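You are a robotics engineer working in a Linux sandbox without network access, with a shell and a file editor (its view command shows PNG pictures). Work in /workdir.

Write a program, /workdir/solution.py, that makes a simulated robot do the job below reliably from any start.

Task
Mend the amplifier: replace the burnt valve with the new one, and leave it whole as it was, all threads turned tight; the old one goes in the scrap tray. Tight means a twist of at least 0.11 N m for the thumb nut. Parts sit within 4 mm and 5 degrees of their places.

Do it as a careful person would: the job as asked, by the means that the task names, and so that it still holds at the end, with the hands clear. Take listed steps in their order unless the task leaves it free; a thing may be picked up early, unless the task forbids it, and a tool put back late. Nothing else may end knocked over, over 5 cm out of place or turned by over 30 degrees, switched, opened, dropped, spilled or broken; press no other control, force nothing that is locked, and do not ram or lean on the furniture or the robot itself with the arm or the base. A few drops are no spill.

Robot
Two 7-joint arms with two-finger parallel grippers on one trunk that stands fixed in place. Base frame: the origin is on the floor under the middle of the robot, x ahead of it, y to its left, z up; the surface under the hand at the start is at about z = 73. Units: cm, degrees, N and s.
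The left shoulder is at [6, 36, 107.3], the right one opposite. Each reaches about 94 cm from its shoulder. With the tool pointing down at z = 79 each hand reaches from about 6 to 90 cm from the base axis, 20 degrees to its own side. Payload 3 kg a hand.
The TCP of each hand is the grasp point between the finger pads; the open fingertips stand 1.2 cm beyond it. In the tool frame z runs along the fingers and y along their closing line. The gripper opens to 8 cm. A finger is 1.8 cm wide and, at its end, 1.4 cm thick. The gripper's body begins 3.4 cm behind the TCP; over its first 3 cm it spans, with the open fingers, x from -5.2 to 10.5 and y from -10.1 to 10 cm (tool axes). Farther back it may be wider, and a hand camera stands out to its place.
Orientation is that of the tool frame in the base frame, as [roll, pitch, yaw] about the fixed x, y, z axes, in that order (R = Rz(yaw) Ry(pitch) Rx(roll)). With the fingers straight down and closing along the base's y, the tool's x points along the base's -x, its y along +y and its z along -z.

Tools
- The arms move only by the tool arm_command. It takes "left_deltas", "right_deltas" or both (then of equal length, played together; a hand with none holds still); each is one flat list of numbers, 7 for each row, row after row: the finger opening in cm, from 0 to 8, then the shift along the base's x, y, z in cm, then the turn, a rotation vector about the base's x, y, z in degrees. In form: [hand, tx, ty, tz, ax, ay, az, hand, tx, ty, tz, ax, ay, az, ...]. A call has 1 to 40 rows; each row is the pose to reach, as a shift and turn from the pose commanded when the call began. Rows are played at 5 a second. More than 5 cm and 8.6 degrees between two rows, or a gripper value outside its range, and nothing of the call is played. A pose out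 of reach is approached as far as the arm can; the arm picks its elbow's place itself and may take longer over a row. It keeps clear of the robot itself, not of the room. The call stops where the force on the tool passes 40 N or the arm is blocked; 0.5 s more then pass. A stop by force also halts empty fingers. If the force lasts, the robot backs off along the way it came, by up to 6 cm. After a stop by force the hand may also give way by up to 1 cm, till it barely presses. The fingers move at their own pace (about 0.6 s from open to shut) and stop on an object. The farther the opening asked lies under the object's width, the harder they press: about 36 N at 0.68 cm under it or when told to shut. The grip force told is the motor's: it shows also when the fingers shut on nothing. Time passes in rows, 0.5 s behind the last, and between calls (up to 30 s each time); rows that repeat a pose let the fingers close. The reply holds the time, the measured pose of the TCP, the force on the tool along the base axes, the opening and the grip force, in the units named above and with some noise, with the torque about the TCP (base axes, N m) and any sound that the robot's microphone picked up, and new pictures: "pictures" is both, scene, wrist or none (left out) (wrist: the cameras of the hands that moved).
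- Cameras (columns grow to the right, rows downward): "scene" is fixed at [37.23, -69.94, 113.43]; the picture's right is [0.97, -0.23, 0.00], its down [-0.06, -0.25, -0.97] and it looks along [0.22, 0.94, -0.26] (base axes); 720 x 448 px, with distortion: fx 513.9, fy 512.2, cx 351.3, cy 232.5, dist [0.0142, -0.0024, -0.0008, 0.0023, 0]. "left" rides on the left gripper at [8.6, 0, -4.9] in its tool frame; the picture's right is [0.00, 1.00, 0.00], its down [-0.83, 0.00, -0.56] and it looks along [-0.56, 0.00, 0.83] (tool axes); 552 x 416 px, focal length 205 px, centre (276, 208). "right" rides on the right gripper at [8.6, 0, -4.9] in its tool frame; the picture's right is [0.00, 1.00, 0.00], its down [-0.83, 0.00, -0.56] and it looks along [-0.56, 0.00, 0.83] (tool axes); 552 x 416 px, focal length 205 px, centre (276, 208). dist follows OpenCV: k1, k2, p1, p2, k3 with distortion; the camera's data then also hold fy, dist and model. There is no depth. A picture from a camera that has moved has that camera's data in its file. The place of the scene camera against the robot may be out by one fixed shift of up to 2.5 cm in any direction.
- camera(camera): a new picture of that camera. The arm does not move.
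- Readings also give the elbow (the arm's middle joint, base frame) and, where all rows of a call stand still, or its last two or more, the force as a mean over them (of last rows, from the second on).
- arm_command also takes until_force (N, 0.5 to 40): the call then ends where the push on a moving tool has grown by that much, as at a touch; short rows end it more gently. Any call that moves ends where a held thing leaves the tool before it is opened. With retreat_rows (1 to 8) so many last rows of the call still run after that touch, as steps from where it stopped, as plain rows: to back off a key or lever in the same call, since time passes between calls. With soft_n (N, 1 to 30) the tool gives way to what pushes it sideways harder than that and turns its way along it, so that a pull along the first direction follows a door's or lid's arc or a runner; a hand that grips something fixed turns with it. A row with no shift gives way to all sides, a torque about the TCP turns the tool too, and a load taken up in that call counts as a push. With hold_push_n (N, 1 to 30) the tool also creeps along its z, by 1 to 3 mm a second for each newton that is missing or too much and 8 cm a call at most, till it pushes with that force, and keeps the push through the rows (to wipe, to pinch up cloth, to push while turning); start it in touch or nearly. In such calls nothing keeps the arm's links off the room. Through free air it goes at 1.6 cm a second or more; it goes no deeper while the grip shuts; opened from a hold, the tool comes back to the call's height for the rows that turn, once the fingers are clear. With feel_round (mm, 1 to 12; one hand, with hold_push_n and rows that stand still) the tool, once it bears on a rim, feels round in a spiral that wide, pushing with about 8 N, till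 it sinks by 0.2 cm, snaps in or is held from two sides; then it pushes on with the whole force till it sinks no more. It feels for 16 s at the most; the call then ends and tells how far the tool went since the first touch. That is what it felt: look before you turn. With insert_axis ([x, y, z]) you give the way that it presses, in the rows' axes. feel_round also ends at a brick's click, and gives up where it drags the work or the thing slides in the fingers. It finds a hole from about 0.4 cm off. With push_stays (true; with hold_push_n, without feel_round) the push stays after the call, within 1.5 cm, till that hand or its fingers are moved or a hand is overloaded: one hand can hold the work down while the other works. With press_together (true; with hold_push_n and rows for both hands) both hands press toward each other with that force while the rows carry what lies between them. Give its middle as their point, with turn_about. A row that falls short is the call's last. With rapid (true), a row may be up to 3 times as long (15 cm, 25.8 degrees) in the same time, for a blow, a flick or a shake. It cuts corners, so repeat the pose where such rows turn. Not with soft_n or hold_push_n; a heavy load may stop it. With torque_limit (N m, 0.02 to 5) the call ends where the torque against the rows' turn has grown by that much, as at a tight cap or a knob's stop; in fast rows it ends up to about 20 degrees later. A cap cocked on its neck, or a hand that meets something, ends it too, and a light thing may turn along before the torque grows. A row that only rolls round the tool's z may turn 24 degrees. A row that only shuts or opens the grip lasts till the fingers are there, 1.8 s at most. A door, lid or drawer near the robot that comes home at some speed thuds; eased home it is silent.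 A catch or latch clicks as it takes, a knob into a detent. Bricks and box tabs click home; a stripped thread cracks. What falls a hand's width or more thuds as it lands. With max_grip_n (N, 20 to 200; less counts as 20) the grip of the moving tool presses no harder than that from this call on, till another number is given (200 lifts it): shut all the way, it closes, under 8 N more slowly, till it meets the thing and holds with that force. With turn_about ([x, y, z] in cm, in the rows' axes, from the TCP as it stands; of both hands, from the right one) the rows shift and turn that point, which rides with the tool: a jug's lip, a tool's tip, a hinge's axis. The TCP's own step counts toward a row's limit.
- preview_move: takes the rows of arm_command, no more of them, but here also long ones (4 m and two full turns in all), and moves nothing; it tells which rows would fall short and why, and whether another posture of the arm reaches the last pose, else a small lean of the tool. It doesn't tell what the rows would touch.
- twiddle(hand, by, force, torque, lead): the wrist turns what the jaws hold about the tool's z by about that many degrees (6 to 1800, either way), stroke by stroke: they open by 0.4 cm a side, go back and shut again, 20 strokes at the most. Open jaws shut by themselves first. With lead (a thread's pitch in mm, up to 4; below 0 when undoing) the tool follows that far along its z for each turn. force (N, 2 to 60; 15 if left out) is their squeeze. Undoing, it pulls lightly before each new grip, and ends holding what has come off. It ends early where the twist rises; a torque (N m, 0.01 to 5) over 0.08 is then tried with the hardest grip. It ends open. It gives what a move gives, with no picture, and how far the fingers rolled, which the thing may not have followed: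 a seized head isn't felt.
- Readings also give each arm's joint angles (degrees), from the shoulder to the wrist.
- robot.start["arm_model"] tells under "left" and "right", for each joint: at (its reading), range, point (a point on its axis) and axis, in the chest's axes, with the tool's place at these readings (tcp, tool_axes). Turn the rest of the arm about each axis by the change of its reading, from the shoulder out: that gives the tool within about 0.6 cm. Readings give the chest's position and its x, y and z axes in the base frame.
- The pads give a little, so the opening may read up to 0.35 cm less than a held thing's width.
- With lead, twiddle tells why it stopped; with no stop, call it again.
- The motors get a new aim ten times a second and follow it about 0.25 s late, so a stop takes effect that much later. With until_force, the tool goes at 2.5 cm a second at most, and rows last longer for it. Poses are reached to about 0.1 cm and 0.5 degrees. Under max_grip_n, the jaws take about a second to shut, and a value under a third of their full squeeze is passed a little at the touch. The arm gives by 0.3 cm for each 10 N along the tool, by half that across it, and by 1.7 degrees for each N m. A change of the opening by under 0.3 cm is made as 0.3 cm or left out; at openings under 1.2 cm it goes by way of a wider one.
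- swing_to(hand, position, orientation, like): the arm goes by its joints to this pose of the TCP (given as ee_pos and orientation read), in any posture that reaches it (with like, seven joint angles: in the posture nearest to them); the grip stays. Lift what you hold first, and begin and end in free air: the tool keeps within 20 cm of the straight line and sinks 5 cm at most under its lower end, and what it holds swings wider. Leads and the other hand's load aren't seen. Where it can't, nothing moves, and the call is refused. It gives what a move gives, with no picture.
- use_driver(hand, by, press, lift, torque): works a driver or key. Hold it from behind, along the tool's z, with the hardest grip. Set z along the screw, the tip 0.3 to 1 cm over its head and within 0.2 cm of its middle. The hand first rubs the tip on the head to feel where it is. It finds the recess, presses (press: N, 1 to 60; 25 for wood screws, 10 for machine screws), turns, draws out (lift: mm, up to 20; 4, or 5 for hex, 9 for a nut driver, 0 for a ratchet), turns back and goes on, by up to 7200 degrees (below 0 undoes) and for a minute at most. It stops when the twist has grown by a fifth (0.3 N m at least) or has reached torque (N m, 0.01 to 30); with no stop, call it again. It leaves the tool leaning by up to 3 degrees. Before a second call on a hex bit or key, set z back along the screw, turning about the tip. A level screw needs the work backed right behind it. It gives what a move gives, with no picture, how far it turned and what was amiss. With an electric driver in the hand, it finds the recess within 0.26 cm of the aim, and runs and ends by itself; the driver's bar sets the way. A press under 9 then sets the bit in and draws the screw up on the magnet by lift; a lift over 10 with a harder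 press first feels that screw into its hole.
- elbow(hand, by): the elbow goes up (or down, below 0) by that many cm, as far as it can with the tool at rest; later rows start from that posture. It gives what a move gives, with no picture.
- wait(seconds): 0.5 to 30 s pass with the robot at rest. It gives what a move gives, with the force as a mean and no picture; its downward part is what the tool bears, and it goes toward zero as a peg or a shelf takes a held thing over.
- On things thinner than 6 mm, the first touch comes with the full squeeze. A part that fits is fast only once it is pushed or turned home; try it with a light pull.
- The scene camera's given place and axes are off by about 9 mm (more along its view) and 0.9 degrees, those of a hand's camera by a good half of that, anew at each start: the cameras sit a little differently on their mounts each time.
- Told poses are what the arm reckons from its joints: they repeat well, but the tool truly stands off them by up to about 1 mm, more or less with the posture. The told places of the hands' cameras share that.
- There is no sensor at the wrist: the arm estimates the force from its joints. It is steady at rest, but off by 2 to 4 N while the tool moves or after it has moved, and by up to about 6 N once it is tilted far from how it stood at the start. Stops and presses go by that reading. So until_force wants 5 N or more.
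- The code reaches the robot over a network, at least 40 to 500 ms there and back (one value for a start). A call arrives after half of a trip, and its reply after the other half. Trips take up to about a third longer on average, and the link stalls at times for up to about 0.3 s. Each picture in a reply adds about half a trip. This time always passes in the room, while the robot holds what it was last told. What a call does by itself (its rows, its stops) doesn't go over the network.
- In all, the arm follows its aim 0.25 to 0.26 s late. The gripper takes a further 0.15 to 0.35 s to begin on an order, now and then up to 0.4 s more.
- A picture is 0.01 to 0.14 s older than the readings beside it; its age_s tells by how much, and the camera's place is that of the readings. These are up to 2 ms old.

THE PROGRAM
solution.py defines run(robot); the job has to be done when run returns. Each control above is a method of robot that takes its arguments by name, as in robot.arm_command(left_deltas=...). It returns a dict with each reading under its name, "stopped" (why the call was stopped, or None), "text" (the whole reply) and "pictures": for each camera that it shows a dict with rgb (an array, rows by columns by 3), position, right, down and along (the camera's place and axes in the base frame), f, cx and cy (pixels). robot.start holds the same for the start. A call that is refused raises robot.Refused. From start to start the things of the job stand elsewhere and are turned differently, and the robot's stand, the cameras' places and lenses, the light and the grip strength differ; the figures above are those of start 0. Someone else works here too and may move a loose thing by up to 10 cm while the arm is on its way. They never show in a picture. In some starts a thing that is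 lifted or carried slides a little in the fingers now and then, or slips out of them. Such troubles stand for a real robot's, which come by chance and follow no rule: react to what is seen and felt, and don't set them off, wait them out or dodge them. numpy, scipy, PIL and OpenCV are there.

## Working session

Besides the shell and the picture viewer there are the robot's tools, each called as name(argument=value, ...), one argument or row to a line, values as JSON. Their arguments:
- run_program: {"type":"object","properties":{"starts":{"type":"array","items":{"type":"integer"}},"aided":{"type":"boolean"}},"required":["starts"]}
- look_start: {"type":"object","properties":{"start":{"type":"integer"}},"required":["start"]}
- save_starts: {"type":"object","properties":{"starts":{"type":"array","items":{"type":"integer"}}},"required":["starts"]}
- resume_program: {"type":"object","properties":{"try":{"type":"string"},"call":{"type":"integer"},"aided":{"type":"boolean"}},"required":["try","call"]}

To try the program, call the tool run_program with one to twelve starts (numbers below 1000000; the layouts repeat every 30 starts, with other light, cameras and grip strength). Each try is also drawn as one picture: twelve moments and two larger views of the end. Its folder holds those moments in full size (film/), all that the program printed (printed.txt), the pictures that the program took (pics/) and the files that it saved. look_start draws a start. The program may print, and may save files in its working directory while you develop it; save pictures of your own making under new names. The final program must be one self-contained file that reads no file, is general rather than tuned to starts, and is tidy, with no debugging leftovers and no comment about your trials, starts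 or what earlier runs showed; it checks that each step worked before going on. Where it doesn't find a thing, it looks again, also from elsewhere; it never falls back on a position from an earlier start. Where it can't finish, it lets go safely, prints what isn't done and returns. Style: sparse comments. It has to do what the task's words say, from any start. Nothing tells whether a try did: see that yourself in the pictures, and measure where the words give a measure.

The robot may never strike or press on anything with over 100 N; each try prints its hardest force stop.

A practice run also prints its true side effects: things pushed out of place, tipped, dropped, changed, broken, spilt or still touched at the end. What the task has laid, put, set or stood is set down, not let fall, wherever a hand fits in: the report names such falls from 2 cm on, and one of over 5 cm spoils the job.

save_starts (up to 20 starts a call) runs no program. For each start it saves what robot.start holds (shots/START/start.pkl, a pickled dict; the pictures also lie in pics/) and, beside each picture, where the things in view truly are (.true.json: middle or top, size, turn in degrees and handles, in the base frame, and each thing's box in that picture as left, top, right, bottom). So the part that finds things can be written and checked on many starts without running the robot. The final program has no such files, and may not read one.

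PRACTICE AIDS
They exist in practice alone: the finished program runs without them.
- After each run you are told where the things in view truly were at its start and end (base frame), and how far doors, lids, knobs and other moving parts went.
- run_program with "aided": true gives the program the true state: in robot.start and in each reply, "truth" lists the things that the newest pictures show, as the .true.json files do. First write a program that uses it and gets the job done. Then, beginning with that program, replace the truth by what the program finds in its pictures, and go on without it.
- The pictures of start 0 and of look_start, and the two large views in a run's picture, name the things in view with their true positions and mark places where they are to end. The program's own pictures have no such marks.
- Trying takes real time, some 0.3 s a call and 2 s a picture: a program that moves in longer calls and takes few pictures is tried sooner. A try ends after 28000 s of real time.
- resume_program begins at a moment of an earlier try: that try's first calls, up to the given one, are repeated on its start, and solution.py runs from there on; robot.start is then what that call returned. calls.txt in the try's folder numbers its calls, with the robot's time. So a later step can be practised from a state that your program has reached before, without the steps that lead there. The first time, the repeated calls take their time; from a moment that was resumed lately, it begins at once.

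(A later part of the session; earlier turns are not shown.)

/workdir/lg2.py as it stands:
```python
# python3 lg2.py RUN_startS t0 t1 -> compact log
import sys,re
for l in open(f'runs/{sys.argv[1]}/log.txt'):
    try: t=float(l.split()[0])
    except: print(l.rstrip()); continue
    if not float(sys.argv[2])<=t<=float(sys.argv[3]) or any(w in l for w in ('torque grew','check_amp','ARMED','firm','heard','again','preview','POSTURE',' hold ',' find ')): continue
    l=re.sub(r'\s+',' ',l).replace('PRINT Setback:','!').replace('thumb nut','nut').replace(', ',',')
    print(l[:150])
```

run_program(
  starts=[145,175,169,147,47,83,150,151,152,153,154,155],
  aided=true,
)

```text
start 145: the program ran to its end; ended at 1572 s after 597 calls; force stops 0; side effects: none; picture: runs/058_start145/film.png
truly, at the start (base frame, cm): valve cage middle [58.6, 4.0, 85.5], turned -90.0 degrees; valve middle [58.6, 5.2, 83.3], turned -90.0 degrees; valve middle [60.1, -12.7, 74.5], turned -153.0 degrees; thumb nut middle [55.8, 12.8, 89.5], turned -90.0 degrees; thumb nut middle [61.4, 12.8, 89.5], turned -90.0 degrees; thumb nut middle [55.8, -4.8, 89.5], turned -90.0 degrees; thumb nut middle [61.4, -4.8, 89.5], turned -90.0 degrees; burnt valve middle [58.6, -0.6, 83.3], turned -90.0 degrees; scrap top [68.3, -19.0, 73.4], turned -90.0 degrees; valve amp middle [61.1, 4.0, 81.4], turned -90.0 degrees; valve holder middle [55.3, -17.5, 73.9], turned -90.0 degrees
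truly, at the end (base frame, cm): valve cage middle [58.7, 4.1, 85.5], turned -90.0 degrees; valve middle [58.6, 5.2, 83.3], turned -90.0 degrees; valve middle [58.6, -0.6, 83.3], turned 171.0 degrees; thumb nut middle [55.8, 12.8, 89.5], turned -107.0 degrees; thumb nut middle [61.4, 12.8, 89.5], turned -118.0 degrees; thumb nut middle [55.8, -4.8, 89.5], turned -105.0 degrees; thumb nut middle [61.4, -4.8, 89.5], turned -88.0 degrees; burnt valve middle [69.1, -18.8, 75.0], turned 2.0 degrees; scrap top [68.8, -18.9, 73.4], turned -87.0 degrees; open-coil pickup middle [56.8, -39.5, 74.2], turned -87.0 degrees; covered pickup middle [56.8, -32.3, 74.2], turned -94.0 degrees; brown parts box right front ear middle [35.4, 68.9, 73.1], turned to -0.0 degrees (shut 90.0, open 0.0); guitar body middle [65.7, -68.0, 77.0], turned -90.0 degrees; guitar bridge middle [70.8, -39.5, 73.6], turned -86.0 degrees
truly, parts that move: brown parts box right side turns from 90 (shut) to 0 (open) degrees: 0 at the start, 0 to 0 on the way, 0 at the end; brown parts box right back ear turns from 90 (shut) to 0 (open) degrees: 0 at the start, 0 to 0 on the way, 0 at the end; brown parts box right front ear turns from 90 (shut) to 0 (open) degrees: -0 at the start, -0 to -0 on the way, -0 at the end
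740 Setback: the new valve lay where no hand could grasp it
1572 The amplifier is mended.

start 175: the program ran to its end; ended at 1467 s after 635 calls; force stops 0; side effects: none; picture: runs/058_start175/film.png
truly, at the start (base frame, cm): valve cage middle [58.6, 4.0, 85.5], turned -90.0 degrees; valve middle [58.6, 5.2, 83.3], turned -90.0 degrees; valve middle [60.1, -12.7, 74.5], turned -153.0 degrees; thumb nut middle [55.8, 12.8, 89.5], turned -90.0 degrees; thumb nut middle [61.4, 12.8, 89.5], turned -90.0 degrees; thumb nut middle [55.8, -4.8, 89.5], turned -90.0 degrees; thumb nut middle [61.4, -4.8, 89.5], turned -90.0 degrees; burnt valve middle [58.6, -0.6, 83.3], turned -90.0 degrees; scrap top [68.3, -19.0, 73.4], turned -90.0 degrees; scrap tray middle [68.3, -19.0, 74.6], turned -90.0 degrees; covered pickup middle [56.8, -32.3, 74.2], turned -94.0 degrees; valve holder middle [55.3, -17.5, 73.9], turned -90.0 degrees; tailpiece middle [71.3, -33.0, 73.7], turned -93.0 degrees
truly, at the end (base frame, cm): valve cage middle [58.6, 3.9, 85.5], turned -90.0 degrees; valve middle [58.6, 5.2, 83.3], turned -90.0 degrees; valve middle [58.6, -0.6, 83.3], turned 171.0 degrees; thumb nut middle [55.7, 12.8, 89.5], turned -107.0 degrees; thumb nut middle [61.3, 12.8, 89.5], turned -110.0 degrees; thumb nut middle [55.8, -4.8, 89.5], turned 141.0 degrees; thumb nut middle [61.4, -4.8, 89.5], turned -95.0 degrees; burnt valve middle [68.5, -18.8, 75.0], turned 2.0 degrees; scrap top [69.2, -18.9, 73.4], turned -87.0 degrees; open-coil pickup middle [56.8, -39.5, 74.2], turned -87.0 degrees; covered pickup middle [56.8, -32.3, 74.2], turned -94.0 degrees; guitar body middle [65.7, -68.0, 77.0], turned -90.0 degrees; guitar bridge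 middle [70.8, -39.5, 73.6], turned -86.0 degrees
truly, parts that move: brown parts box right back ear turns from 90 (shut) to 0 (open) degrees: 0 at the start, 0 to 0 on the way, 0 at the end; brown parts box right side turns from 90 (shut) to 0 (open) degrees: 0 at the start, 0 to 0 on the way, 0 at the end; brown parts box right front ear turns from 90 (shut) to 0 (open) degrees: -0 at the start, -0 to -0 on the way, -0 at the end
651 Setback: the fingers met something on their way in
716 Setback: the new valve lay where no hand could grasp it
1322 Setback: the thumb nut slipped out of the fingers
1467 The amplifier is mended.

start 169: the program ran to its end; ended at 1467 s after 606 calls; force stops 0; side effects: none; picture: runs/058_start169/film.png
truly, at the start (base frame, cm): valve cage middle [58.6, -1.0, 85.5], turned -90.0 degrees; valve middle [58.6, 0.2, 83.3], turned -90.0 degrees; valve middle [66.2, -23.6, 74.5], turned 61.0 degrees; thumb nut middle [55.8, 7.8, 89.5], turned -90.0 degrees; thumb nut middle [61.4, 7.8, 89.5], turned -90.0 degrees; thumb nut middle [55.8, -9.8, 89.5], turned -90.0 degrees; thumb nut middle [61.4, -9.8, 89.5], turned -90.0 degrees; burnt valve middle [58.6, -5.6, 83.3], turned -90.0 degrees; scrap top [46.2, -11.8, 73.4], turned 89.0 degrees; valve amp middle [61.2, -1.0, 81.4], turned -90.0 degrees; valve holder middle [61.1, -27.2, 73.9], turned -109.0 degrees; covered pickup middle [56.8, -37.3, 74.2], turned -94.0 degrees; jack box middle [59.7, 44.8, 73.9], turned -87.0 degrees; tailpiece middle [71.3, -38.0, 73.7], turned -93.0 degrees; leaflet middle [86.5, -1.0, 86.3], turned -87.0 degrees; saddle box middle [52.1, 45.0, 73.8], turned -94.0 degrees
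truly, at the end (base frame, cm): valve cage middle [58.6, -1.1, 85.5], turned -90.0 degrees; valve middle [58.6, 0.2, 83.3], turned -90.0 degrees; valve middle [58.6, -5.6, 83.3], turned 153.0 degrees; thumb nut middle [55.7, 7.8, 89.5], turned -107.0 degrees; thumb nut middle [61.3, 7.8, 89.5], turned -124.0 degrees; thumb nut middle [55.8, -9.8, 89.5], turned -98.0 degrees; thumb nut middle [61.4, -9.8, 89.5], turned -103.0 degrees; burnt valve middle [46.2, -11.7, 74.9], turned -2.0 degrees; scrap top [46.0, -11.8, 73.4], turned 88.0 degrees; saddle box middle [52.1, 45.0, 73.8], turned -94.0 degrees; open-coil pickup middle [56.8, -44.5, 74.2], turned -87.0 degrees; covered pickup middle [56.8, -37.3, 74.2], turned -94.0 degrees; jack box middle [59.7, 44.8, 73.9], turned -87.0 degrees; valve holder middle [61.1, -27.2, 73.9], turned -109.0 degrees; guitar bridge middle [70.8, -44.5, 73.6], turned -86.0 degrees; tailpiece middle [71.3, -38.0, 73.7], turned -93.0 degrees
truly, parts that move: brown parts box right side turns from 90 (shut) to 0 (open) degrees: 0 at the start, 0 to 0 on the way, 0 at the end; brown parts box right back ear turns from 90 (shut) to 0 (open) degrees: 0 at the start, 0 to 0 on the way, 0 at the end; brown parts box right front ear turns from 90 (shut) to 0 (open) degrees: -0 at the start, -0 to -0 on the way, -0 at the end
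1467 The amplifier is mended.

start 147: the program ran to its end; ended at 1546 s after 654 calls; force stops 0; side effects: none; picture: runs/058_start147/film.png
truly, at the start (base frame, cm): valve cage middle [58.6, -1.0, 85.5], turned -90.0 degrees; valve middle [58.6, 0.2, 83.3], turned -90.0 degrees; valve middle [46.1, -22.4, 74.5], turned 168.0 degrees; thumb nut middle [55.8, 7.8, 89.5], turned -90.0 degrees; thumb nut middle [61.4, 7.8, 89.5], turned -90.0 degrees; thumb nut middle [55.8, -9.8, 89.5], turned -90.0 degrees; thumb nut middle [61.4, -9.8, 89.5], turned -90.0 degrees; burnt valve middle [58.6, -5.6, 83.3], turned -90.0 degrees; scrap top [65.6, -23.0, 73.4], turned -107.0 degrees; leaflet middle [86.9, 8.4, 86.3], turned -90.0 degrees; covered pickup middle [56.8, -37.3, 74.2], turned -94.0 degrees; jack box middle [59.7, 44.8, 73.9], turned -87.0 degrees; valve amp middle [61.2, -1.0, 81.4], turned -90.0 degrees; scrap tray middle [65.6, -23.0, 74.6], turned -107.0 degrees; open-coil pickup middle [56.8, -44.5, 74.2], turned -87.0 degrees; tailpiece middle [71.3, -38.0, 73.7], turned -93.0 degrees
truly, at the end (base frame, cm): valve cage middle [58.6, -1.1, 85.5], turned -90.0 degrees; valve middle [58.6, 0.2, 83.3], turned -90.0 degrees; valve middle [58.5, -5.6, 83.3], turned -45.0 degrees; thumb nut middle [55.8, 7.8, 89.5], turned -103.0 degrees; thumb nut middle [61.4, 7.8, 89.5], turned -119.0 degrees; thumb nut middle [55.7, -9.8, 89.5], turned -101.0 degrees; thumb nut middle [61.3, -9.8, 89.5], turned -106.0 degrees; burnt valve middle [65.4, -22.8, 75.0], turned -16.0 degrees; scrap top [65.5, -23.0, 73.4], turned -107.0 degrees; open-coil pickup middle [56.8, -44.5, 74.2], turned -87.0 degrees; covered pickup middle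 [56.8, -37.3, 74.2], turned -94.0 degrees; valve holder middle [55.3, -22.5, 73.9], turned -90.0 degrees; guitar bridge middle [70.8, -44.5, 73.6], turned -86.0 degrees; tailpiece middle [71.3, -38.0, 73.7], turned -93.0 degrees
truly, parts that move: brown parts box right side turns from 90 (shut) to 0 (open) degrees: 0 at the start, 0 to 0 on the way, 0 at the end; brown parts box right back ear turns from 90 (shut) to 0 (open) degrees: 0 at the start, 0 to 0 on the way, 0 at the end; brown parts box right front ear turns from 90 (shut) to 0 (open) degrees: -0 at the start, -0 to -0 on the way, -0 at the end
714 Setback: the new valve slipped out of the fingers
1546 The amplifier is mended.

start 47: the program ran to its end; ended at 1473 s after 663 calls; force stops 0; side effects: none; picture: runs/058_start47/film.png
truly, at the start (base frame, cm): valve cage middle [63.6, 14.0, 85.5], turned -90.0 degrees; valve middle [63.6, 15.2, 83.3], turned -90.0 degrees; valve middle [50.4, 18.6, 74.5], turned -149.0 degrees; thumb nut middle [60.8, 22.8, 89.5], turned -90.0 degrees; thumb nut middle [66.4, 22.8, 89.5], turned -90.0 degrees; thumb nut middle [60.8, 5.2, 89.5], turned -90.0 degrees; thumb nut middle [66.4, 5.2, 89.5], turned -90.0 degrees; burnt valve middle [63.6, 9.4, 83.3], turned -90.0 degrees; scrap top [73.3, -9.0, 73.4], turned -90.0 degrees; covered pickup middle [61.8, -22.3, 74.2], turned -94.0 degrees; open-coil pickup middle [61.8, -29.5, 74.2], turned -87.0 degrees; valve holder middle [60.3, -7.5, 73.9], turned -90.0 degrees; tailpiece middle [76.3, -23.0, 73.7], turned -93.0 degrees; scrap tray middle [73.3, -9.0, 74.6], turned -90.0 degrees; guitar bridge middle [75.8, -29.5, 73.6], turned -86.0 degrees
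truly, at the end (base frame, cm): valve cage middle [63.6, 14.0, 85.5], turned -90.0 degrees; valve middle [63.6, 9.4, 83.3], turned -171.0 degrees; thumb nut middle [60.8, 22.8, 89.5], turned -101.0 degrees; thumb nut middle [66.4, 22.8, 89.5], turned -102.0 degrees; thumb nut middle [60.8, 5.2, 89.5], turned -95.0 degrees; thumb nut middle [66.4, 5.2, 89.5], turned -105.0 degrees; burnt valve middle [73.6, -9.0, 74.9], turned -1.0 degrees; scrap top [73.2, -9.0, 73.4], turned -90.0 degrees; open-coil pickup middle [61.8, -29.5, 74.2], turned -87.0 degrees; guitar body middle [70.7, -58.0, 77.0], turned -90.0 degrees; covered pickup middle [61.8, -22.3, 74.2], turned -94.0 degrees
truly, parts that move: brown parts box right back ear turns from 90 (shut) to 0 (open) degrees: 0 at the start, 0 to 0 on the way, 0 at the end; brown parts box right side turns from 90 (shut) to 0 (open) degrees: 0 at the start, 0 to 0 on the way, 0 at the end; brown parts box right front ear turns from 90 (shut) to 0 (open) degrees: -0 at the start, -0 to -0 on the way, -0 at the end
335 Setback: the thumb nut slipped out of the fingers
588 Setback: the scrap tray is no longer where it was seen
1313 Setback: a thumb nut did not find its stud
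1473 The amplifier is mended.

start 83: the program ran to its end; ended at 1458 s after 645 calls; force stops 0; side effects: none; picture: runs/058_start83/film.png
truly, at the start (base frame, cm): valve cage middle [63.6, -1.0, 85.5], turned -90.0 degrees; valve middle [63.6, 0.2, 83.3], turned -90.0 degrees; valve middle [51.2, 9.5, 74.6], turned 114.0 degrees; thumb nut middle [60.8, 7.8, 89.5], turned -90.0 degrees; thumb nut middle [66.4, 7.8, 89.5], turned -90.0 degrees; thumb nut middle [60.8, -9.8, 89.5], turned -90.0 degrees; thumb nut middle [66.4, -9.8, 89.5], turned -90.0 degrees; burnt valve middle [63.6, -5.6, 83.3], turned -90.0 degrees; scrap top [73.3, -24.0, 73.4], turned -90.0 degrees; valve amp middle [66.2, -1.0, 81.4], turned -90.0 degrees; leaflet middle [90.1, 3.8, 86.3], turned -86.0 degrees; valve holder middle [60.3, -22.5, 73.9], turned -90.0 degrees
truly, at the end (base frame, cm): valve cage middle [63.7, -1.0, 85.5], turned -90.0 degrees; valve middle [63.6, 0.2, 83.3], turned -90.0 degrees; valve middle [63.5, -5.6, 83.3], turned -171.0 degrees; thumb nut middle [60.8, 7.8, 89.5], turned -105.0 degrees; thumb nut middle [66.4, 7.8, 89.5], turned -99.0 degrees; thumb nut middle [60.7, -9.8, 89.5], turned -98.0 degrees; thumb nut middle [66.3, -9.8, 89.5], turned -100.0 degrees; burnt valve middle [73.9, -24.1, 74.9], turned -1.0 degrees; scrap top [73.6, -24.0, 73.4], turned -90.0 degrees; open-coil pickup middle [61.8, -44.5, 74.2], turned -87.0 degrees; covered pickup middle [61.8, -37.3, 74.2], turned -94.0 degrees; jack box middle [64.7, 44.8, 73.9], turned -87.0 degrees; valve holder middle [60.3, -22.5, 73.9], turned -90.0 degrees
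truly, parts that move: brown parts box right side turns from 90 (shut) to 0 (open) degrees: 0 at the start, 0 to 0 on the way, 0 at the end; brown parts box right back ear turns from 90 (shut) to 0 (open) degrees: 0 at the start, 0 to 0 on the way, 0 at the end
596 Setback: the scrap tray is no longer where it was seen
1458 The amplifier is mended.

start 150: the program ran to its end; ended at 1398 s after 579 calls; force stops 0; side effects: none; picture: runs/058_start150/film.png
truly, at the start (base frame, cm): valve cage middle [58.6, 9.0, 85.5], turned -90.0 degrees; valve middle [58.6, 10.2, 83.3], turned -90.0 degrees; valve middle [45.6, -5.2, 74.5], turned 46.0 degrees; thumb nut middle [55.8, 17.8, 89.5], turned -90.0 degrees; thumb nut middle [61.4, 17.8, 89.5], turned -90.0 degrees; thumb nut middle [55.8, 0.2, 89.5], turned -90.0 degrees; thumb nut middle [61.4, 0.2, 89.5], turned -90.0 degrees; burnt valve middle [58.6, 4.4, 83.3], turned -90.0 degrees; scrap top [68.3, -14.0, 73.4], turned -90.0 degrees; valve holder middle [55.3, -12.5, 73.9], turned -90.0 degrees; covered pickup middle [56.8, -27.3, 74.2], turned -94.0 degrees; scrap tray middle [68.3, -14.0, 74.6], turned -90.0 degrees; open-coil pickup middle [56.8, -34.5, 74.2], turned -87.0 degrees; valve amp middle [61.1, 9.0, 81.4], turned -90.0 degrees
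truly, at the end (base frame, cm): valve cage middle [58.7, 9.0, 85.5], turned -90.0 degrees; valve middle [58.6, 4.4, 83.3], turned 152.0 degrees; thumb nut middle [55.8, 17.8, 89.5], turned -106.0 degrees; thumb nut middle [61.4, 17.8, 89.5], turned -103.0 degrees; thumb nut middle [61.4, 0.2, 89.5], turned -106.0 degrees; burnt valve middle [68.4, -13.7, 75.0], turned -1.0 degrees; scrap top [68.4, -14.0, 73.4], turned -90.0 degrees; open-coil pickup middle [56.8, -34.5, 74.2], turned -87.0 degrees; covered pickup middle [56.8, -27.3, 74.2], turned -94.0 degrees; guitar body middle [65.7, -63.0, 77.0], turned -90.0 degrees; guitar bridge middle [70.8, -34.5, 73.6], turned -86.0 degrees
truly, parts that move: brown parts box right side turns from 90 (shut) to 0 (open) degrees: 0 at the start, 0 to 0 on the way, 0 at the end; brown parts box right back ear turns from 90 (shut) to 0 (open) degrees: 0 at the start, 0 to 0 on the way, 0 at the end; brown parts box right lid wing turns from 90 (shut) to 0 (open) degrees: 0 at the start, 0 to 0 on the way, 0 at the end
1398 The amplifier is mended.

start 151: the program ran to its end; ended at 1593 s after 577 calls; force stops 0; side effects: none; picture: runs/058_start151/film.png
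truly, at the start (base frame, cm): valve cage middle [63.6, 19.0, 85.5], turned -90.0 degrees; valve middle [63.6, 20.2, 83.3], turned -90.0 degrees; valve middle [47.7, -4.8, 74.6], turned 177.0 degrees; thumb nut middle [60.8, 27.8, 89.5], turned -90.0 degrees; thumb nut middle [66.4, 27.8, 89.5], turned -90.0 degrees; thumb nut middle [60.8, 10.2, 89.5], turned -90.0 degrees; thumb nut middle [66.4, 10.2, 89.5], turned -90.0 degrees; burnt valve middle [63.6, 14.4, 83.3], turned -90.0 degrees; scrap top [73.3, -4.0, 73.4], turned -90.0 degrees; covered pickup middle [61.8, -17.3, 74.2], turned -94.0 degrees; valve holder middle [60.3, -2.5, 73.9], turned -90.0 degrees; scrap tray middle [73.3, -4.0, 74.6], turned -90.0 degrees; open-coil pickup middle [61.8, -24.5, 74.2], turned -87.0 degrees; tailpiece middle [76.3, -18.0, 73.7], turned -93.0 degrees
truly, at the end (base frame, cm): valve cage middle [63.6, 19.0, 85.5], turned -90.0 degrees; thumb nut middle [60.8, 27.8, 89.5], turned -113.0 degrees; thumb nut middle [66.4, 27.8, 89.5], turned -114.0 degrees; thumb nut middle [66.4, 10.2, 89.5], turned -115.0 degrees; burnt valve middle [73.6, -4.7, 74.9], turned 0.0 degrees; scrap top [73.3, -4.0, 73.4], turned -90.0 degrees; guitar body middle [70.7, -53.0, 77.0], turned -90.0 degrees; open-coil pickup middle [61.8, -24.5, 74.2], turned -87.0 degrees
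truly, parts that move: brown parts box right side turns from 90 (shut) to 0 (open) degrees: 0 at the start, 0 to 0 on the way, 0 at the end; brown parts box right back ear turns from 90 (shut) to 0 (open) degrees: 0 at the start, 0 to 0 on the way, 0 at the end; brown parts box right lid wing turns from 90 (shut) to 0 (open) degrees: 0 at the start, 0 to 0 on the way, 0 at the end
1592 The amplifier is mended.

start 152: the program ran to its end; ended at 1306 s after 579 calls; force stops 0; side effects: none; picture: runs/058_start152/film.png
truly, at the start (base frame, cm): valve cage middle [58.6, 9.0, 85.5], turned -90.0 degrees; valve middle [58.6, 10.2, 83.3], turned -90.0 degrees; valve middle [44.1, -7.9, 74.5], turned 129.0 degrees; thumb nut middle [55.8, 17.8, 89.5], turned -90.0 degrees; thumb nut middle [61.4, 17.8, 89.5], turned -90.0 degrees; thumb nut middle [55.8, 0.2, 89.5], turned -90.0 degrees; thumb nut middle [61.4, 0.2, 89.5], turned -90.0 degrees; burnt valve middle [58.6, 4.4, 83.3], turned -90.0 degrees; scrap top [68.3, -14.0, 73.4], turned -90.0 degrees; valve holder middle [55.3, -12.5, 73.9], turned -90.0 degrees; covered pickup middle [56.8, -27.3, 74.2], turned -94.0 degrees; scrap tray middle [68.3, -14.0, 74.6], turned -90.0 degrees; open-coil pickup middle [56.8, -34.5, 74.2], turned -87.0 degrees; tailpiece middle [71.3, -28.0, 73.7], turned -93.0 degrees
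truly, at the end (base frame, cm): valve cage middle [58.6, 9.0, 85.5], turned -90.0 degrees; valve middle [58.6, 10.2, 83.3], turned -90.0 degrees; valve middle [58.6, 4.4, 83.3], turned -171.0 degrees; thumb nut middle [55.8, 17.8, 89.5], turned -104.0 degrees; thumb nut middle [61.4, 17.8, 89.5], turned -110.0 degrees; thumb nut middle [61.4, 0.2, 89.5], turned -108.0 degrees; burnt valve middle [68.7, -13.9, 74.9], turned 0.0 degrees; scrap top [68.4, -14.0, 73.4], turned -90.0 degrees; open-coil pickup middle [56.8, -34.5, 74.2], turned -87.0 degrees; covered pickup middle [56.8, -27.3, 74.2], turned -94.0 degrees; guitar body middle [65.7, -63.0, 77.0], turned -90.0 degrees; guitar bridge middle [70.8, -34.5, 73.6], turned -86.0 degrees
truly, parts that move: brown parts box right side turns from 90 (shut) to 0 (open) degrees: 0 at the start, 0 to 0 on the way, 0 at the end; brown parts box right front ear turns from 90 (shut) to 0 (open) degrees: -0 at the start, -0 to -0 on the way, -0 at the end
1306 The amplifier is mended.

start 153: the program ran to its end; ended at 1475 s after 702 calls; force stops 0; side effects: none; picture: runs/058_start153/film.png
truly, at the start (base frame, cm): valve cage middle [58.6, 9.0, 85.5], turned -90.0 degrees; valve middle [58.6, 10.2, 83.3], turned -90.0 degrees; valve middle [38.2, -0.2, 74.5], turned 176.0 degrees; thumb nut middle [55.8, 17.8, 89.5], turned -90.0 degrees; thumb nut middle [61.4, 17.8, 89.5], turned -90.0 degrees; thumb nut middle [55.8, 0.2, 89.5], turned -90.0 degrees; thumb nut middle [61.4, 0.2, 89.5], turned -90.0 degrees; burnt valve middle [58.6, 4.4, 83.3], turned -90.0 degrees; scrap top [68.3, -14.0, 73.4], turned -90.0 degrees; valve amp middle [61.1, 9.0, 81.4], turned -90.0 degrees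; covered pickup middle [56.8, -27.3, 74.2], turned -94.0 degrees; valve holder middle [55.3, -12.5, 73.9], turned -90.0 degrees
truly, at the end (base frame, cm): valve cage middle [58.6, 9.0, 85.5], turned -89.0 degrees; valve middle [58.5, 4.4, 83.3], turned 171.0 degrees; thumb nut middle [55.6, 17.8, 89.5], turned -55.0 degrees; thumb nut middle [61.2, 17.8, 89.5], turned 48.0 degrees; thumb nut middle [61.4, 0.2, 89.5], turned -106.0 degrees; burnt valve middle [68.0, -13.9, 74.9], turned 0.0 degrees; scrap top [68.3, -14.0, 73.4], turned -90.0 degrees; open-coil pickup middle [56.8, -34.5, 74.2], turned -87.0 degrees; covered pickup middle [56.8, -27.3, 74.2], turned -94.0 degrees; guitar body middle [65.7, -63.0, 77.0], turned -90.0 degrees; guitar bridge middle [70.8, -34.5, 73.6], turned -86.0 degrees
truly, parts that move: brown parts box right side turns from 90 (shut) to 0 (open) degrees: 0 at the start, 0 to 0 on the way, 0 at the end; brown parts box right back ear turns from 90 (shut) to 0 (open) degrees: 0 at the start, 0 to 0 on the way, 0 at the end; brown parts box right front ear turns from 90 (shut) to 0 (open) degrees: -0 at the start, -0 to -0 on the way, -0 at the end
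326 Setback: the thumb nut slipped out of the fingers
789 Setback: the thumb nut slipped out of the fingers
1475 The amplifier is mended.

start 154: the program ran to its end; ended at 1616 s after 591 calls; force stops 0; side effects: none; picture: runs/058_start154/film.png
truly, at the start (base frame, cm): valve cage middle [58.6, 9.0, 85.5], turned -90.0 degrees; valve middle [58.6, 10.2, 83.3], turned -90.0 degrees; valve middle [38.7, -13.5, 74.6], turned -3.0 degrees; thumb nut middle [55.8, 17.8, 89.5], turned -90.0 degrees; thumb nut middle [61.4, 17.8, 89.5], turned -90.0 degrees; thumb nut middle [55.8, 0.2, 89.5], turned -90.0 degrees; thumb nut middle [61.4, 0.2, 89.5], turned -90.0 degrees; burnt valve middle [58.6, 4.4, 83.3], turned -90.0 degrees; scrap top [68.3, -14.0, 73.4], turned -90.0 degrees; covered pickup middle [56.8, -27.3, 74.2], turned -94.0 degrees; open-coil pickup middle [56.8, -34.5, 74.2], turned -87.0 degrees; tailpiece middle [71.3, -28.0, 73.7], turned -93.0 degrees; valve holder middle [55.3, -12.5, 73.9], turned -90.0 degrees; scrap tray middle [68.3, -14.0, 74.6], turned -90.0 degrees; guitar bridge middle [70.8, -34.5, 73.6], turned -86.0 degrees
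truly, at the end (base frame, cm): valve cage middle [58.6, 9.0, 85.5], turned -90.0 degrees; valve middle [58.6, 10.2, 83.3], turned -90.0 degrees; valve middle [58.6, 4.4, 83.3], turned 180.0 degrees; thumb nut middle [55.8, 17.8, 89.5], turned -98.0 degrees; thumb nut middle [61.4, 17.8, 89.5], turned -110.0 degrees; thumb nut middle [55.7, 0.2, 89.5], turned -107.0 degrees; thumb nut middle [61.3, 0.2, 89.5], turned -126.0 degrees; burnt valve middle [68.6, -13.8, 74.9], turned 0.0 degrees; scrap top [68.3, -14.0, 73.4], turned -90.0 degrees; saddle box middle [52.1, 55.0, 73.8], turned -94.0 degrees; open-coil pickup middle [56.8, -34.5, 74.2], turned -87.0 degrees; jack box middle [59.7, 54.8, 73.9], turned -87.0 degrees; pick tin middle [52.3, 64.5, 73.8], turned -85.0 degrees; covered pickup middle [56.8, -27.3, 74.2], turned -94.0 degrees; guitar body middle [65.7, -63.0, 77.0], turned -90.0 degrees; pin box middle [59.9, 64.2, 73.8], turned -96.0 degrees
truly, parts that move: brown parts box right side turns from 90 (shut) to 0 (open) degrees: 0 at the start, 0 to 0 on the way, 0 at the end; brown parts box right back ear turns from 90 (shut) to 0 (open) degrees: 0 at the start, 0 to 0 on the way, 0 at the end; brown parts box right front ear turns from 90 (shut) to 0 (open) degrees: -0 at the start, -0 to -0 on the way, -0 at the end
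1268 Setback: the thumb nut is no longer where it was seen
1616 The amplifier is mended.

start 155: the program ran to its end; ended at 1493 s after 586 calls; force stops 0; side effects: none; picture: runs/058_start155/film.png
truly, at the start (base frame, cm): valve cage middle [58.6, 9.0, 85.5], turned -90.0 degrees; valve middle [58.6, 10.2, 83.3], turned -90.0 degrees; valve middle [47.3, -0.7, 74.5], turned 107.0 degrees; thumb nut middle [55.8, 17.8, 89.5], turned -90.0 degrees; thumb nut middle [61.4, 17.8, 89.5], turned -90.0 degrees; thumb nut middle [55.8, 0.2, 89.5], turned -90.0 degrees; thumb nut middle [61.4, 0.2, 89.5], turned -90.0 degrees; burnt valve middle [58.6, 4.4, 83.3], turned -90.0 degrees; scrap top [68.3, -14.0, 73.4], turned -90.0 degrees; covered pickup middle [56.8, -27.3, 74.2], turned -94.0 degrees; valve holder middle [55.3, -12.5, 73.9], turned -90.0 degrees; valve amp middle [61.2, 9.0, 81.4], turned -90.0 degrees; open-coil pickup middle [56.8, -34.5, 74.2], turned -87.0 degrees; scrap tray middle [68.3, -14.0, 74.6], turned -90.0 degrees; tailpiece middle [71.3, -28.0, 73.7], turned -93.0 degrees; guitar bridge middle [70.8, -34.5, 73.6], turned -86.0 degrees
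truly, at the end (base frame, cm): valve cage middle [58.7, 9.0, 85.5], turned -90.0 degrees; valve middle [58.6, 10.2, 83.3], turned -90.0 degrees; valve middle [58.6, 4.4, 83.3], turned 171.0 degrees; thumb nut middle [55.8, 17.8, 89.5], turned -109.0 degrees; thumb nut middle [61.4, 17.8, 89.5], turned -90.0 degrees; thumb nut middle [55.8, 0.2, 89.5], turned -118.0 degrees; thumb nut middle [61.4, 0.2, 89.5], turned -123.0 degrees; burnt valve middle [68.6, -13.8, 75.0], turned 2.0 degrees; scrap top [68.4, -14.0, 73.4], turned -90.0 degrees; saddle box middle [52.1, 55.0, 73.8], turned -94.0 degrees; open-coil pickup middle [56.8, -34.5, 74.2], turned -87.0 degrees; jack box middle [59.7, 54.8, 73.9], turned -87.0 degrees; pick tin middle [52.3, 64.5, 73.8], turned -85.0 degrees; covered pickup middle [56.8, -27.3, 74.2], turned -94.0 degrees; guitar body middle [65.7, -63.0, 77.0], turned -90.0 degrees; pin box middle [59.9, 64.2, 73.8], turned -96.0 degrees
truly, parts that move: brown parts box right side turns from 90 (shut) to 0 (open) degrees: 0 at the start, 0 to 0 on the way, 0 at the end; brown parts box right back ear turns from 90 (shut) to 0 (open) degrees: 0 at the start, 0 to 0 on the way, 0 at the end; brown parts box right front ear turns from 90 (shut) to 0 (open) degrees: -0 at the start, -0 to -0 on the way, -0 at the end
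825 Setback: the valve cage is no longer where it was seen
846 Setback: the valve cage is no longer where it was seen
1492 The amplifier is mended.
```

```bash
cd /workdir && cp -r src v/src_058 && for s in 145 175 169 147 47 83 150 151 152 153 154 155; do echo $s $(grep NUTS runs/058_start$s/log.txt | cut -c14-); done; python3 lg2.py 058_start47 1290 1380 | cut -c1-170; python3 lg2.py 058_start155 790 900 | cut -c1-170; grep -h "again" runs/058_start155/log.txt | sed -n '5,16p' | cut -c1-170
```

```text
145 NUTS [(-107.0, 89.5), (-118.0, 89.5), (-105.0, 89.5), (-88.0, 89.5)]
175 NUTS [(-107.0, 89.5), (-110.0, 89.5), (141.0, 89.5), (-95.0, 89.5)]
169 NUTS [(-107.0, 89.5), (-124.0, 89.5), (-98.0, 89.5), (-103.0, 89.5)]
147 NUTS [(-103.0, 89.5), (-119.0, 89.5), (-101.0, 89.5), (-106.0, 89.5)]
47 NUTS [(-101.0, 89.5), (-102.0, 89.5), (-95.0, 89.5), (-105.0, 89.5)]
83 NUTS [(-105.0, 89.5), (-99.0, 89.5), (-98.0, 89.5), (-100.0, 89.5)]
150 NUTS [(-106.0, 89.5), (-103.0, 89.5), (-111.0, 89.5), (-106.0, 89.5)]
151 NUTS [(-113.0, 89.5), (-114.0, 89.5), (-95.0, 89.5), (-115.0, 89.5)]
152 NUTS [(-104.0, 89.5), (-110.0, 89.5), (-119.0, 89.5), (-108.0, 89.5)]
153 NUTS [(-55.0, 89.5), (48.0, 89.5), (-92.0, 89.5), (-106.0, 89.5)]
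154 NUTS [(-98.0, 89.5), (-110.0, 89.5), (-107.0, 89.5), (-126.0, 89.5)]
155 NUTS [(-109.0, 89.5), (-90.0, 89.5), (-118.0, 89.5), (-123.0, 89.5)]
 1300 c584 grip right nut 1.83 40.4 [52.61,-8.52,74.42] handy 
 1309 c590 #96 set_on_stud [0.1,0.18] 0.0 alike 0.76 
 1309 c590 stud fit [-0.06,-0.02] 0.75 
 1313 c592 resid right [-0.02,-0.02,0.33] [0.1,0.0,0.3] [66.0,5.0,90.0] q [22.8,43.6,15.4,79.5,-12.3,58.4,-19.7] 
 1313 c592 no touch [66.37,5.23,90.78] 
 1319 c595 resid right [0.0,-0.03,-0.36] [-0.0,0.1,0.0] [66.0,5.0,92.0] q [22.7,42.6,15.6,79.2,-12.1,59.8,-19.9] 
 1321 c596 resid right [-0.05,-0.02,-0.3] [-0.0,0.1,0.0] [66.0,-8.0,92.0] q [11.2,29.9,15.2,100.5,-9.6,50.9,-29.9] 
 1323 c597 resid right [0.01,0.02,-0.31] [0.0,0.1,0.0] [66.0,-8.0,79.0] q [13.4,43.9,12.0,99.4,-13.4,38.0,-27.6] 
 1324 c598 resid right [0.0,0.03,-0.35] [0.0,0.1,0.0] [66.0,-8.0,79.0] q [13.4,43.8,12.1,99.5,-13.4,38.1,-27.6] 
 1326 c599 resid right [0.0,0.06,-0.34] [-0.0,0.1,-0.1] [53.0,-8.0,79.0] q [16.5,29.4,12.7,127.3,-14.7,24.7,-18.9] 
 1330 c600 stop right [52.54,-8.39,74.53] touch 
 1350 c614 #100 inspect 0 NUT [52.63,-8.33,73.88] yaw 0.0 share 0.85 | err [0.03,-0.03] z 73.6 yaw -86.0 tilt 0 
 1365 c624 grip right nut 1.83 40.2 [52.6,-8.34,74.46] handy 
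 1374 c630 #103 set_on_stud [0.16,0.22] 0.0 alike 0.75 
 1374 c630 stud fit [-0.03,-0.02] 0.78 
 1378 c632 stop right [66.35,5.22,90.85] touch 
 804 c312 stop left [58.64,7.21,87.95] touch 
 808 c315 STEP 11 valve cage 
 825 c326 ! the valve cage is no longer where it was seen 
 846 c338 ! the valve cage is no longer where it was seen 
 876 c355 grip left valve cage 0.94 41.1 [56.32,32.6,85.18] handy 
 894 c362 stop left [58.7,8.98,91.37] touch 
 898 c365 STEP 12 nut 
   654 c240   #35 again TRAY [68.33, -13.92, 76.2] yaw -90.2 share 0.39 | err [0.03, 0.08] z 74.6 yaw -90.0 tilt 0
   693 c258   #40 again VALVE [47.42, -0.74, 74.55] yaw 27.9 share 0.58 | err [0.12, -0.04] z 74.5 yaw 107.0 tilt 92
   695 c260   #41 again VALVE [47.5, -0.73, 74.55] yaw 28.7 share 0.45 | err [0.2, -0.03] z 74.5 yaw 107.0 tilt 92
   781 c300   #44 again DAMPER [44.66, 41.03, 74.5] yaw 0.0 share 1.00 | err [-0.04, 0.03] z 73.7 yaw 0.0 tilt 0
   783 c302   #45 again DAMPER [44.66, 41.03, 74.5] yaw -0.0 share 1.00 | err [-0.04, 0.03] z 73.7 yaw 0.0 tilt 0
   808 c315   #47 again DAMPER [58.53, 7.33, 88.0] yaw -89.8 share 0.99 | err [0.03, 0.03] z 87.3 yaw -90.0 tilt 0
   814 c318   #48 again DAMPER [58.53, 7.34, 88.0] yaw -89.9 share 0.98 | err [0.03, 0.04] z 87.3 yaw -90.0 tilt 0
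   823 c324   #50 again CAGE [57.72, 38.04, 82.7] yaw -90.1 share 0.99 | err [0.02, 0.04] z 79.3 yaw -90.0 tilt 0
   825 c326   #51 again none
   837 c332   #52 again DAMPER [58.56, 7.33, 88.0] yaw -89.8 share 0.98 | err [0.06, 0.03] z 87.3 yaw -90.0 tilt 0
   846 c338   #54 again none
   858 c344   #55 again DAMPER [58.51, 7.36, 88.0] yaw -89.9 share 0.96 | err [0.01, 0.06] z 87.3 yaw -90.0 tilt 0
```

```bash
cd /workdir && cat src/see.py
```

```text
# Pictures

def ramp(value, low, high):
    return np.clip((value - low) / (high - low), 0, 1)


def camera_axes(picture):
    return np.array([picture[name] for name in ("right", "down", "along")], float)


def balanced(rgb):
    """The picture with the camera's colour cast taken out, judged by the green of the bench."""
    for least, most, spread in ((0.09, 0.35, 0.42), (0.1, 0.45, 0.25)):
        red, green, blue = cv2.split(np.log(rgb + 1))
        tint = green - (red + blue) / 2
        bench = (tint > least) & (tint < most) & (np.abs(red - blue + 0.11) < spread)
        if bench.mean() > 0.05:
            rgb = rgb * np.float32([104, 132, 116]) / np.median(rgb[bench], 0)
    return rgb


class View:
    """A hand camera's picture, sorted into colour classes."""

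    def __init__(self, picture, tcp, mount):
        self.picture, self.tcp = picture, tcp
        self.remount(mount)
        self.rgb = rgb = balanced(cv2.GaussianBlur(picture["rgb"].astype(np.float32), (0, 0), 0.6))
        hue, sat, val = cv2.split(cv2.cvtColor(rgb, cv2.COLOR_RGB2HSV))

        def hues(low, high, soft):
            return ramp(np.abs(wrap(hue - (low + high) / 2)), (high - low) / 2 + soft, (high - low) / 2)

        warm, chroma = (rgb[..., 0] + 4) / (rgb[..., 1] + 4), sat * val
        grey = ramp(rgb[..., 1] - rgb[..., 0], 0.13 * val + 3, 0.07 * val + 2) * ramp(sat, 0.4, 0.25)
        glare = hues(25, 60, 8) * ramp(sat, 0.08, 0.16) * ramp(np.maximum(val, picture["rgb"].max(2)), 190, 220)
        self.classes = {
            "bench": (hues(115 - 33 * ramp(val, 100, 70), 170, 12) * ramp(sat, 0.09, 0.14)
                      * ramp(chroma, 8, 14) * ramp(chroma, 56, 46)),
            "brass": np.maximum(glare, hues(40, 60, 5) * ramp(sat, 0.28, 0.42) * ramp(val, 45, 100)),
            "olive": np.maximum(glare, hues(37, 68, 8) * ramp(sat, 0.2, 0.55) * ramp(val, 20, 50)),
            "orange": hues(18, 34, 5) * ramp(sat, 0.55, 0.65) * ramp(val, 60, 90),
            "red": hues(-8, 12, 6) * ramp(sat, 0.3, 0.42) * ramp(val, 50, 80),
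            "blue": hues(200, 230, 10) * ramp(sat, 0.25, 0.35),
            "brown": ramp(warm, 0.95, 1.08) * ramp(val, 130, 95) * ramp(chroma, 55, 40),
            "dark": ramp(val, 115, 85) * np.maximum(grey, ramp(val, 45, 30)),
            "grey": grey * ramp(val, 45, 70),
            "light": grey * ramp(val, 90, 130),
        }
        self.classes["other"] = 1 - self.classes["bench"]
        ridges = cv2.morphologyEx(val, cv2.MORPH_TOPHAT, np.ones((17, 17)))
        self.classes["thin"] = self.classes["grey"] * ramp(ridges, 15, 50)
        self.classes["black"] = np.maximum(self.classes["dark"], self.classes["brown"])
        self.limits = np.array(rgb.shape[1::-1]) - 1

    def remount(self, mount):
        """Place the camera by its mounting: its lever from the TCP and the error of its axes."""
        axes = camera_axes(self.picture)
        self.origin = self.tcp + mount[:3] @ axes
        self.axes = Rotation.from_rotvec(mount[3:], degrees=True).as_matrix() @ axes

    def project(self, points):
        q = (points - self.origin) @ self.axes.T
        centre = self.picture["cx"] - 0.5, self.picture["cy"] - 0.5
        return q[..., :2] / np.maximum(q[..., 2:], 0.5) * self.picture["f"] + centre

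    def inside(self, pixels, margin=2):
        return ((pixels >= margin) & (pixels <= self.limits - margin)).all(-1)

    def cut_off(self, points):
        """Disregard the picture from these points down."""
        self.limits[1] = self.project(points)[:, 1].min()
        return self

    def in_line(self, centres, points, radius):
        """Which of the centres lie in a line of sight with one of the points."""
        rays = (centres - self.origin) / norm(centres - self.origin, axis=1, keepdims=True)
        misses = [norm(np.cross(rays, point - self.origin), axis=1) for point in points]
        return np.min(misses + [np.full(len(rays), np.inf)], 0) < radius

    def covers(self, body, points):
        """Which of the points lie within the body's outline."""
        mask, hull = np.zeros(self.rgb.shape[:2]), np.int32(cv2.convexHull(np.float32(self.project(body))).round())
        cv2.fillConvexPoly(mask, hull, 1)
        return self.sample(cv2.polylines(mask, [hull], True, 1, 5), self.project(points)) > 0.5

    def sample(self, image, pixels):
        flat = pixels.reshape(-1, 2).astype(np.float32)
        rows = np.resize(flat, (len(flat) // 1024 + 1, 1024, 2))
        out = cv2.remap(np.float32(image), rows, None, cv2.INTER_LINEAR)
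        return out.reshape(-1, *image.shape[2:])[:len(flat)].reshape(pixels.shape[:-1] + image.shape[2:])

    def shows(self, name, points):
        return self.sample(self.classes[name], self.project(points))


def likeness(view, marks, centres, yaw):
    """How well the marks (class, weight, points) of a thing match the view, at most 1, for each centre."""
    total = sum(weight * view.shows(name, centres[:, None] + points @ spin(UP, yaw).T).mean(1)
                for name, weight, points in marks)
    return total / sum(weight for _, weight, _ in marks if weight > 0)


def search(view, marks, centre, radius, step, yaws, allowed=None):
    """The best matching place around a centre, and its likeness."""
    centre, turn = np.array(centre, float), abs(yaws[1] - yaws[0]) if len(yaws) > 1 else 0
    for _ in range(3):
        spread = step * np.arange(-np.ceil(radius / step), np.ceil(radius / step) + 1)
        centres = centre + grid(spread, spread, [0])
        if allowed:
            centres, allowed = centres[allowed(centres)], None
            if not len(centres):
                return Place(centre), 0.0
        scores = np.array([likeness(view, marks, centres, yaw) for yaw in yaws])
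        i, j = np.unravel_index(scores.argmax(), scores.shape)
        centre, yaw = centres[j], yaws[i]
        radius, step, turn = step, step / 2.5, turn / 2.5
        yaws = yaw + turn * np.arange(-2, 3) if turn else [yaw]
    return Place(centre, yaw), float(scores.max())


def outline(view, pieces):
    """Samples along the pieces' outlines: the piece, two point numbers and a share between them."""
    samples, first = [], 0
    for k, piece in enumerate(pieces):
        pixels = view.project(piece)
        hull = cv2.convexHull(np.float32(pixels), returnPoints=False)[:, 0]
        for a, b in zip(hull, np.roll(hull, -1)):
            n = int(min(norm(pixels[b] - pixels[a]), 400) / 4) + 1
            samples += [(k, first + a, first + b, (j + 0.5) / n) for j in range(n)]
        first += len(piece)
    samples = np.array(samples)
    return (*samples[:, :3].astype(int).T, samples[:, 3:])


def colour_edges(view, pixels, colours):
    """Where along each row of pixels its colour class ends, and how clearly."""
    profile = np.zeros(pixels.shape[:2])
    for colour in set(colours) - {""}:
        profile[colours == colour] = view.sample(view.classes[colour], pixels[colours == colour])
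    inner = np.cumsum(profile - 0.5, 1)
    best = inner.argmax(1)
    peak = inner.max(1)
    return best, ramp(np.minimum(peak, peak - inner[:, -1]), 1, 5)


def sharp_edges(view, pixels):
    """Where along each row of pixels the picture changes most, and how clearly."""
    profile = view.sample(view.rgb, pixels)
    change = norm(profile[:, :-12] - profile[:, 12:], axis=2)
    best = change.argmax(1)
    return best + 6, ramp(change.max(1), 6, 25) * (best > 0) * (best < change.shape[1] - 1)


def fit(view, shape, start, leeway, colours=(), sharp=True):
    """Adjust the numbers of shape(numbers) till its outlines lie on edges; also gives the share that does."""
    numbers = start = np.array(start, float)
    scale = view.picture["f"] / norm(np.vstack(shape(start)).mean(0) - view.origin)
    stages = [(2 + cm * scale, True) for cm in (0.8, 0.6, 0.4) if colours] + [(2.75, False), (2.25, False)] * sharp
    for reach, by_colour in stages:
        piece, a, b, share = outline(view, shape(numbers))
        pixels = view.project(np.vstack(shape(numbers)))
        side = pixels[b] - pixels[a]
        spots = pixels[a] + share * side
        normals = side[:, ::-1] * [1, -1] / (norm(side, axis=1, keepdims=True) + 1e-9)
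        offsets = np.arange(-reach, reach + 0.01, 0.125)
        across = spots[:, None] + offsets[:, None] * normals[:, None]
        best, clear = colour_edges(view, across, np.array(colours)[piece]) if by_colour else sharp_edges(view, across)
        seen = view.inside(spots, reach)
        edges, weight = spots + offsets[best, None] * normals, clear * seen

        def misses(trial):
            pixels = view.project(np.vstack(shape(trial)))
            off = ((pixels[a] + share * (pixels[b] - pixels[a]) - edges) * normals).sum(1)
            return np.concatenate([weight * off, 0.3 * (trial - start) / leeway])

        loss = "soft_l1" if by_colour else "cauchy"
        solved = least_squares(misses, numbers, loss=loss, f_scale=reach / 5, x_scale=leeway)
        numbers = solved.x
    return numbers, float((weight * (np.abs(solved.fun[:len(a)]) < 0.4 * reach)).sum() / max(seen.sum(), 8))


class Patch:
    """The part of a view that shows a small brass thing, to be compared with drawings of it."""
    SIZE = 48

    def __init__(self, view, centre):
        pixels = view.project(centre + np.vstack([circle(1.45, 0), circle(1.0, -1, 1)]))
        self.view, self.corner, self.scale = view, pixels.min(0), self.SIZE / np.ptp(pixels, axis=0)
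        pixels = self.corner + grid(range(self.SIZE), range(self.SIZE), [0])[:, 1::-1] / self.scale
        metal, light = view.sample(view.classes["olive"], pixels), np.log(view.sample(view.rgb.max(2), pixels) + 8)
        light = np.clip(light - np.median(light[metal >= min(0.5, metal.max())]), -1.2, 0.5)
        body = cv2.morphologyEx(metal.reshape(self.SIZE, -1), cv2.MORPH_CLOSE, np.ones((13, 13))).ravel()
        self.features = np.array([metal, 1.3 * light * np.minimum(body, view.sample(view.classes["other"], pixels))])
        self.features -= self.features.mean(1, keepdims=True)

    def agreement(self, faces):
        """The share of the patch's variation that is explained by giving each visible face one colour."""
        drawing = np.zeros((self.SIZE, self.SIZE), np.uint8)
        for k in np.argsort([0.001 * k - norm(face.mean(0) - self.view.origin) for k, face in enumerate(faces)]):
            hull = cv2.convexHull(np.float32((self.view.project(faces[k]) - self.corner) * self.scale))
            cv2.fillConvexPoly(drawing, np.int32(16 * hull), int(k) + 1, shift=4)
        sums = np.array([np.bincount(drawing.ravel(), feature) for feature in self.features])
        return (sums ** 2 / np.maximum(np.bincount(drawing.ravel()), 1)).sum() / ((self.features ** 2).sum() + 1e-9)
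```

```bash
cd /workdir && awk '$1>=815 && $1<=877' runs/058_start155/log.txt | cut -c1-150; for s in 47 83; do grep -B3 -A6 "no longer" runs/058_start$s/log.txt | cut -c1-150; done; grep -B4 -A3 "no longer" runs/058_start154/log.txt | cut -c1-150
```

```text
   817 c320   #49 find left CAGE [57.69, 38.02, 82.7] yaw -90.1 share 0.97 | err [-0.01, 0.02] z 79.3 yaw -90.0 tilt 0
   823 c324   #50 again CAGE [57.72, 38.04, 82.7] yaw -90.1 share 0.99 | err [0.02, 0.04] z 79.3 yaw -90.0 tilt 0
   825 c326   #51 again none
   825 c326 PRINT Setback: the valve cage is no longer where it was seen
   837 c332   #52 check_amp [-0.02, 0.0] -0.0 alike 0.73
   837 c332   #52 again DAMPER [58.56, 7.33, 88.0] yaw -89.8 share 0.98 | err [0.06, 0.03] z 87.3 yaw -90.0 tilt 0
   841 c334   #53 find left CAGE [56.24, 34.03, 82.7] yaw -87.7 share 0.62 | err [-0.06, 1.43] z 79.3 yaw -88.0 tilt 0
   846 c338   #54 again none
   846 c338 PRINT Setback: the valve cage is no longer where it was seen
   858 c344   #55 check_amp [-0.06, -0.02] 0.1 alike 0.73
   858 c344   #55 again DAMPER [58.51, 7.36, 88.0] yaw -89.9 share 0.96 | err [0.01, 0.06] z 87.3 yaw -90.0 tilt 0
   862 c346   #56 find left CAGE [56.3, 32.55, 82.7] yaw -87.7 share 0.99 | err [0.0, -0.05] z 79.3 yaw -88.0 tilt 0
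   868 c350   #57 again CAGE [56.35, 32.57, 82.7] yaw -87.6 share 0.98 | err [0.05, -0.03] z 79.3 yaw -88.0 tilt 0
   870 c352   #58 again CAGE [56.32, 32.56, 82.7] yaw -87.6 share 0.94 | err [0.02, -0.04] z 79.3 yaw -88.0 tilt 0
   876 c355   grip left valve cage 0.94 41.1 [56.32, 32.6, 85.18] handy
   563 c230   grip right burnt valve 3.06 40.7 [44.95, -0.0, 97.54] handy
   580 c238   #37 find right TRAY [73.61, -8.91, 76.2] yaw -89.7 share 0.64 | err [0.31, 0.09] z 74.6 yaw -90.0 tilt 0
   588 c241   #38 again none
   588 c241 PRINT Setback: the scrap tray is no longer where it was seen
   598 c248   #39 berth [46.6, 0.0] 45.0
   608 c251    stop right [45.22, -1.41, 74.54] touch
   619 c257   #40 check_amp [-0.02, -0.02] 0.3 alike 0.73
   626 c260   #41 find right TRAY [73.36, -8.95, 76.2] yaw -90.1 share 0.83 | err [0.06, 0.05] z 74.6 yaw -90.0 tilt 0
   628 c262   #42 find right BURNT [46.26, 0.73, 74.55] yaw 44.6 share 0.82 | err [0.06, 0.13] z 74.6 yaw -45.0 tilt 92
   633 c266   #43 again BURNT [46.23, 0.49, 74.55] yaw 42.0 share 0.59 | err [0.03, -0.11] z 74.6 yaw -45.0 tilt 92
   571 c227   grip right burnt valve 3.1 28.8 [44.97, -0.01, 97.6] handy
   588 c235   #34 find right TRAY [73.32, -24.02, 76.2] yaw -89.9 share 0.98 | err [0.02, -0.02] z 74.6 yaw -90.0 tilt 0
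   596 c238   #35 again none
   596 c238 PRINT Setback: the scrap tray is no longer where it was seen
   607 c245   #36 berth [46.6, -15.0] 45.0
   616 c248    stop right [45.17, -16.46, 74.61] touch
   627 c254   #37 check_amp [-0.06, 0.02] -0.3 alike 0.71
   634 c257   #38 find right TRAY [73.56, -24.02, 76.2] yaw -90.0 share 0.66 | err [0.26, -0.02] z 74.6 yaw -90.0 tilt 0
   637 c259   #39 find right BURNT [47.33, -15.32, 74.55] yaw 46.6 share 0.91 | err [0.13, 0.08] z 74.6 yaw -45.0 tilt 92
   642 c263   #40 again BURNT [47.26, -15.36, 74.55] yaw 46.1 share 0.59 | err [0.06, 0.04] z 74.6 yaw -45.0 tilt 92
  1243 c458   #69 find right ANY_NUT [44.69, -8.82, 73.8] yaw 0.0 share 1.00 | err [-0.21, -0.02] z 73.6 yaw -89.0 tilt 0
  1256 c465   #71 inspect 0 NUT [44.89, -8.82, 73.88] yaw 0.0 share 0.75 | err [-0.01, -0.02] z 73.6 yaw -89.0 tilt 0
  1266 c470   #72 again NUT [44.9, -8.84, 73.88] yaw 0.0 share 0.92 | err [0.0, -0.04] z 73.6 yaw -89.0 tilt 0
  1268 c472   #73 again none
  1268 c472 PRINT Setback: the thumb nut is no longer where it was seen
  1282 c478   #74 check_amp [-0.08, -0.02] 0.5 alike 0.78
  1285 c480   #75 find right ANY_NUT [46.97, -4.32, 73.8] yaw 0.0 share 1.00 | err [-0.23, -0.12] z 73.6 yaw -89.0 tilt 0
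  1299 c487   #77 inspect 0 NUT [47.17, -4.22, 73.88] yaw 0.0 share 0.80 | err [-0.03, -0.02] z 73.6 yaw -89.0 tilt 0
```

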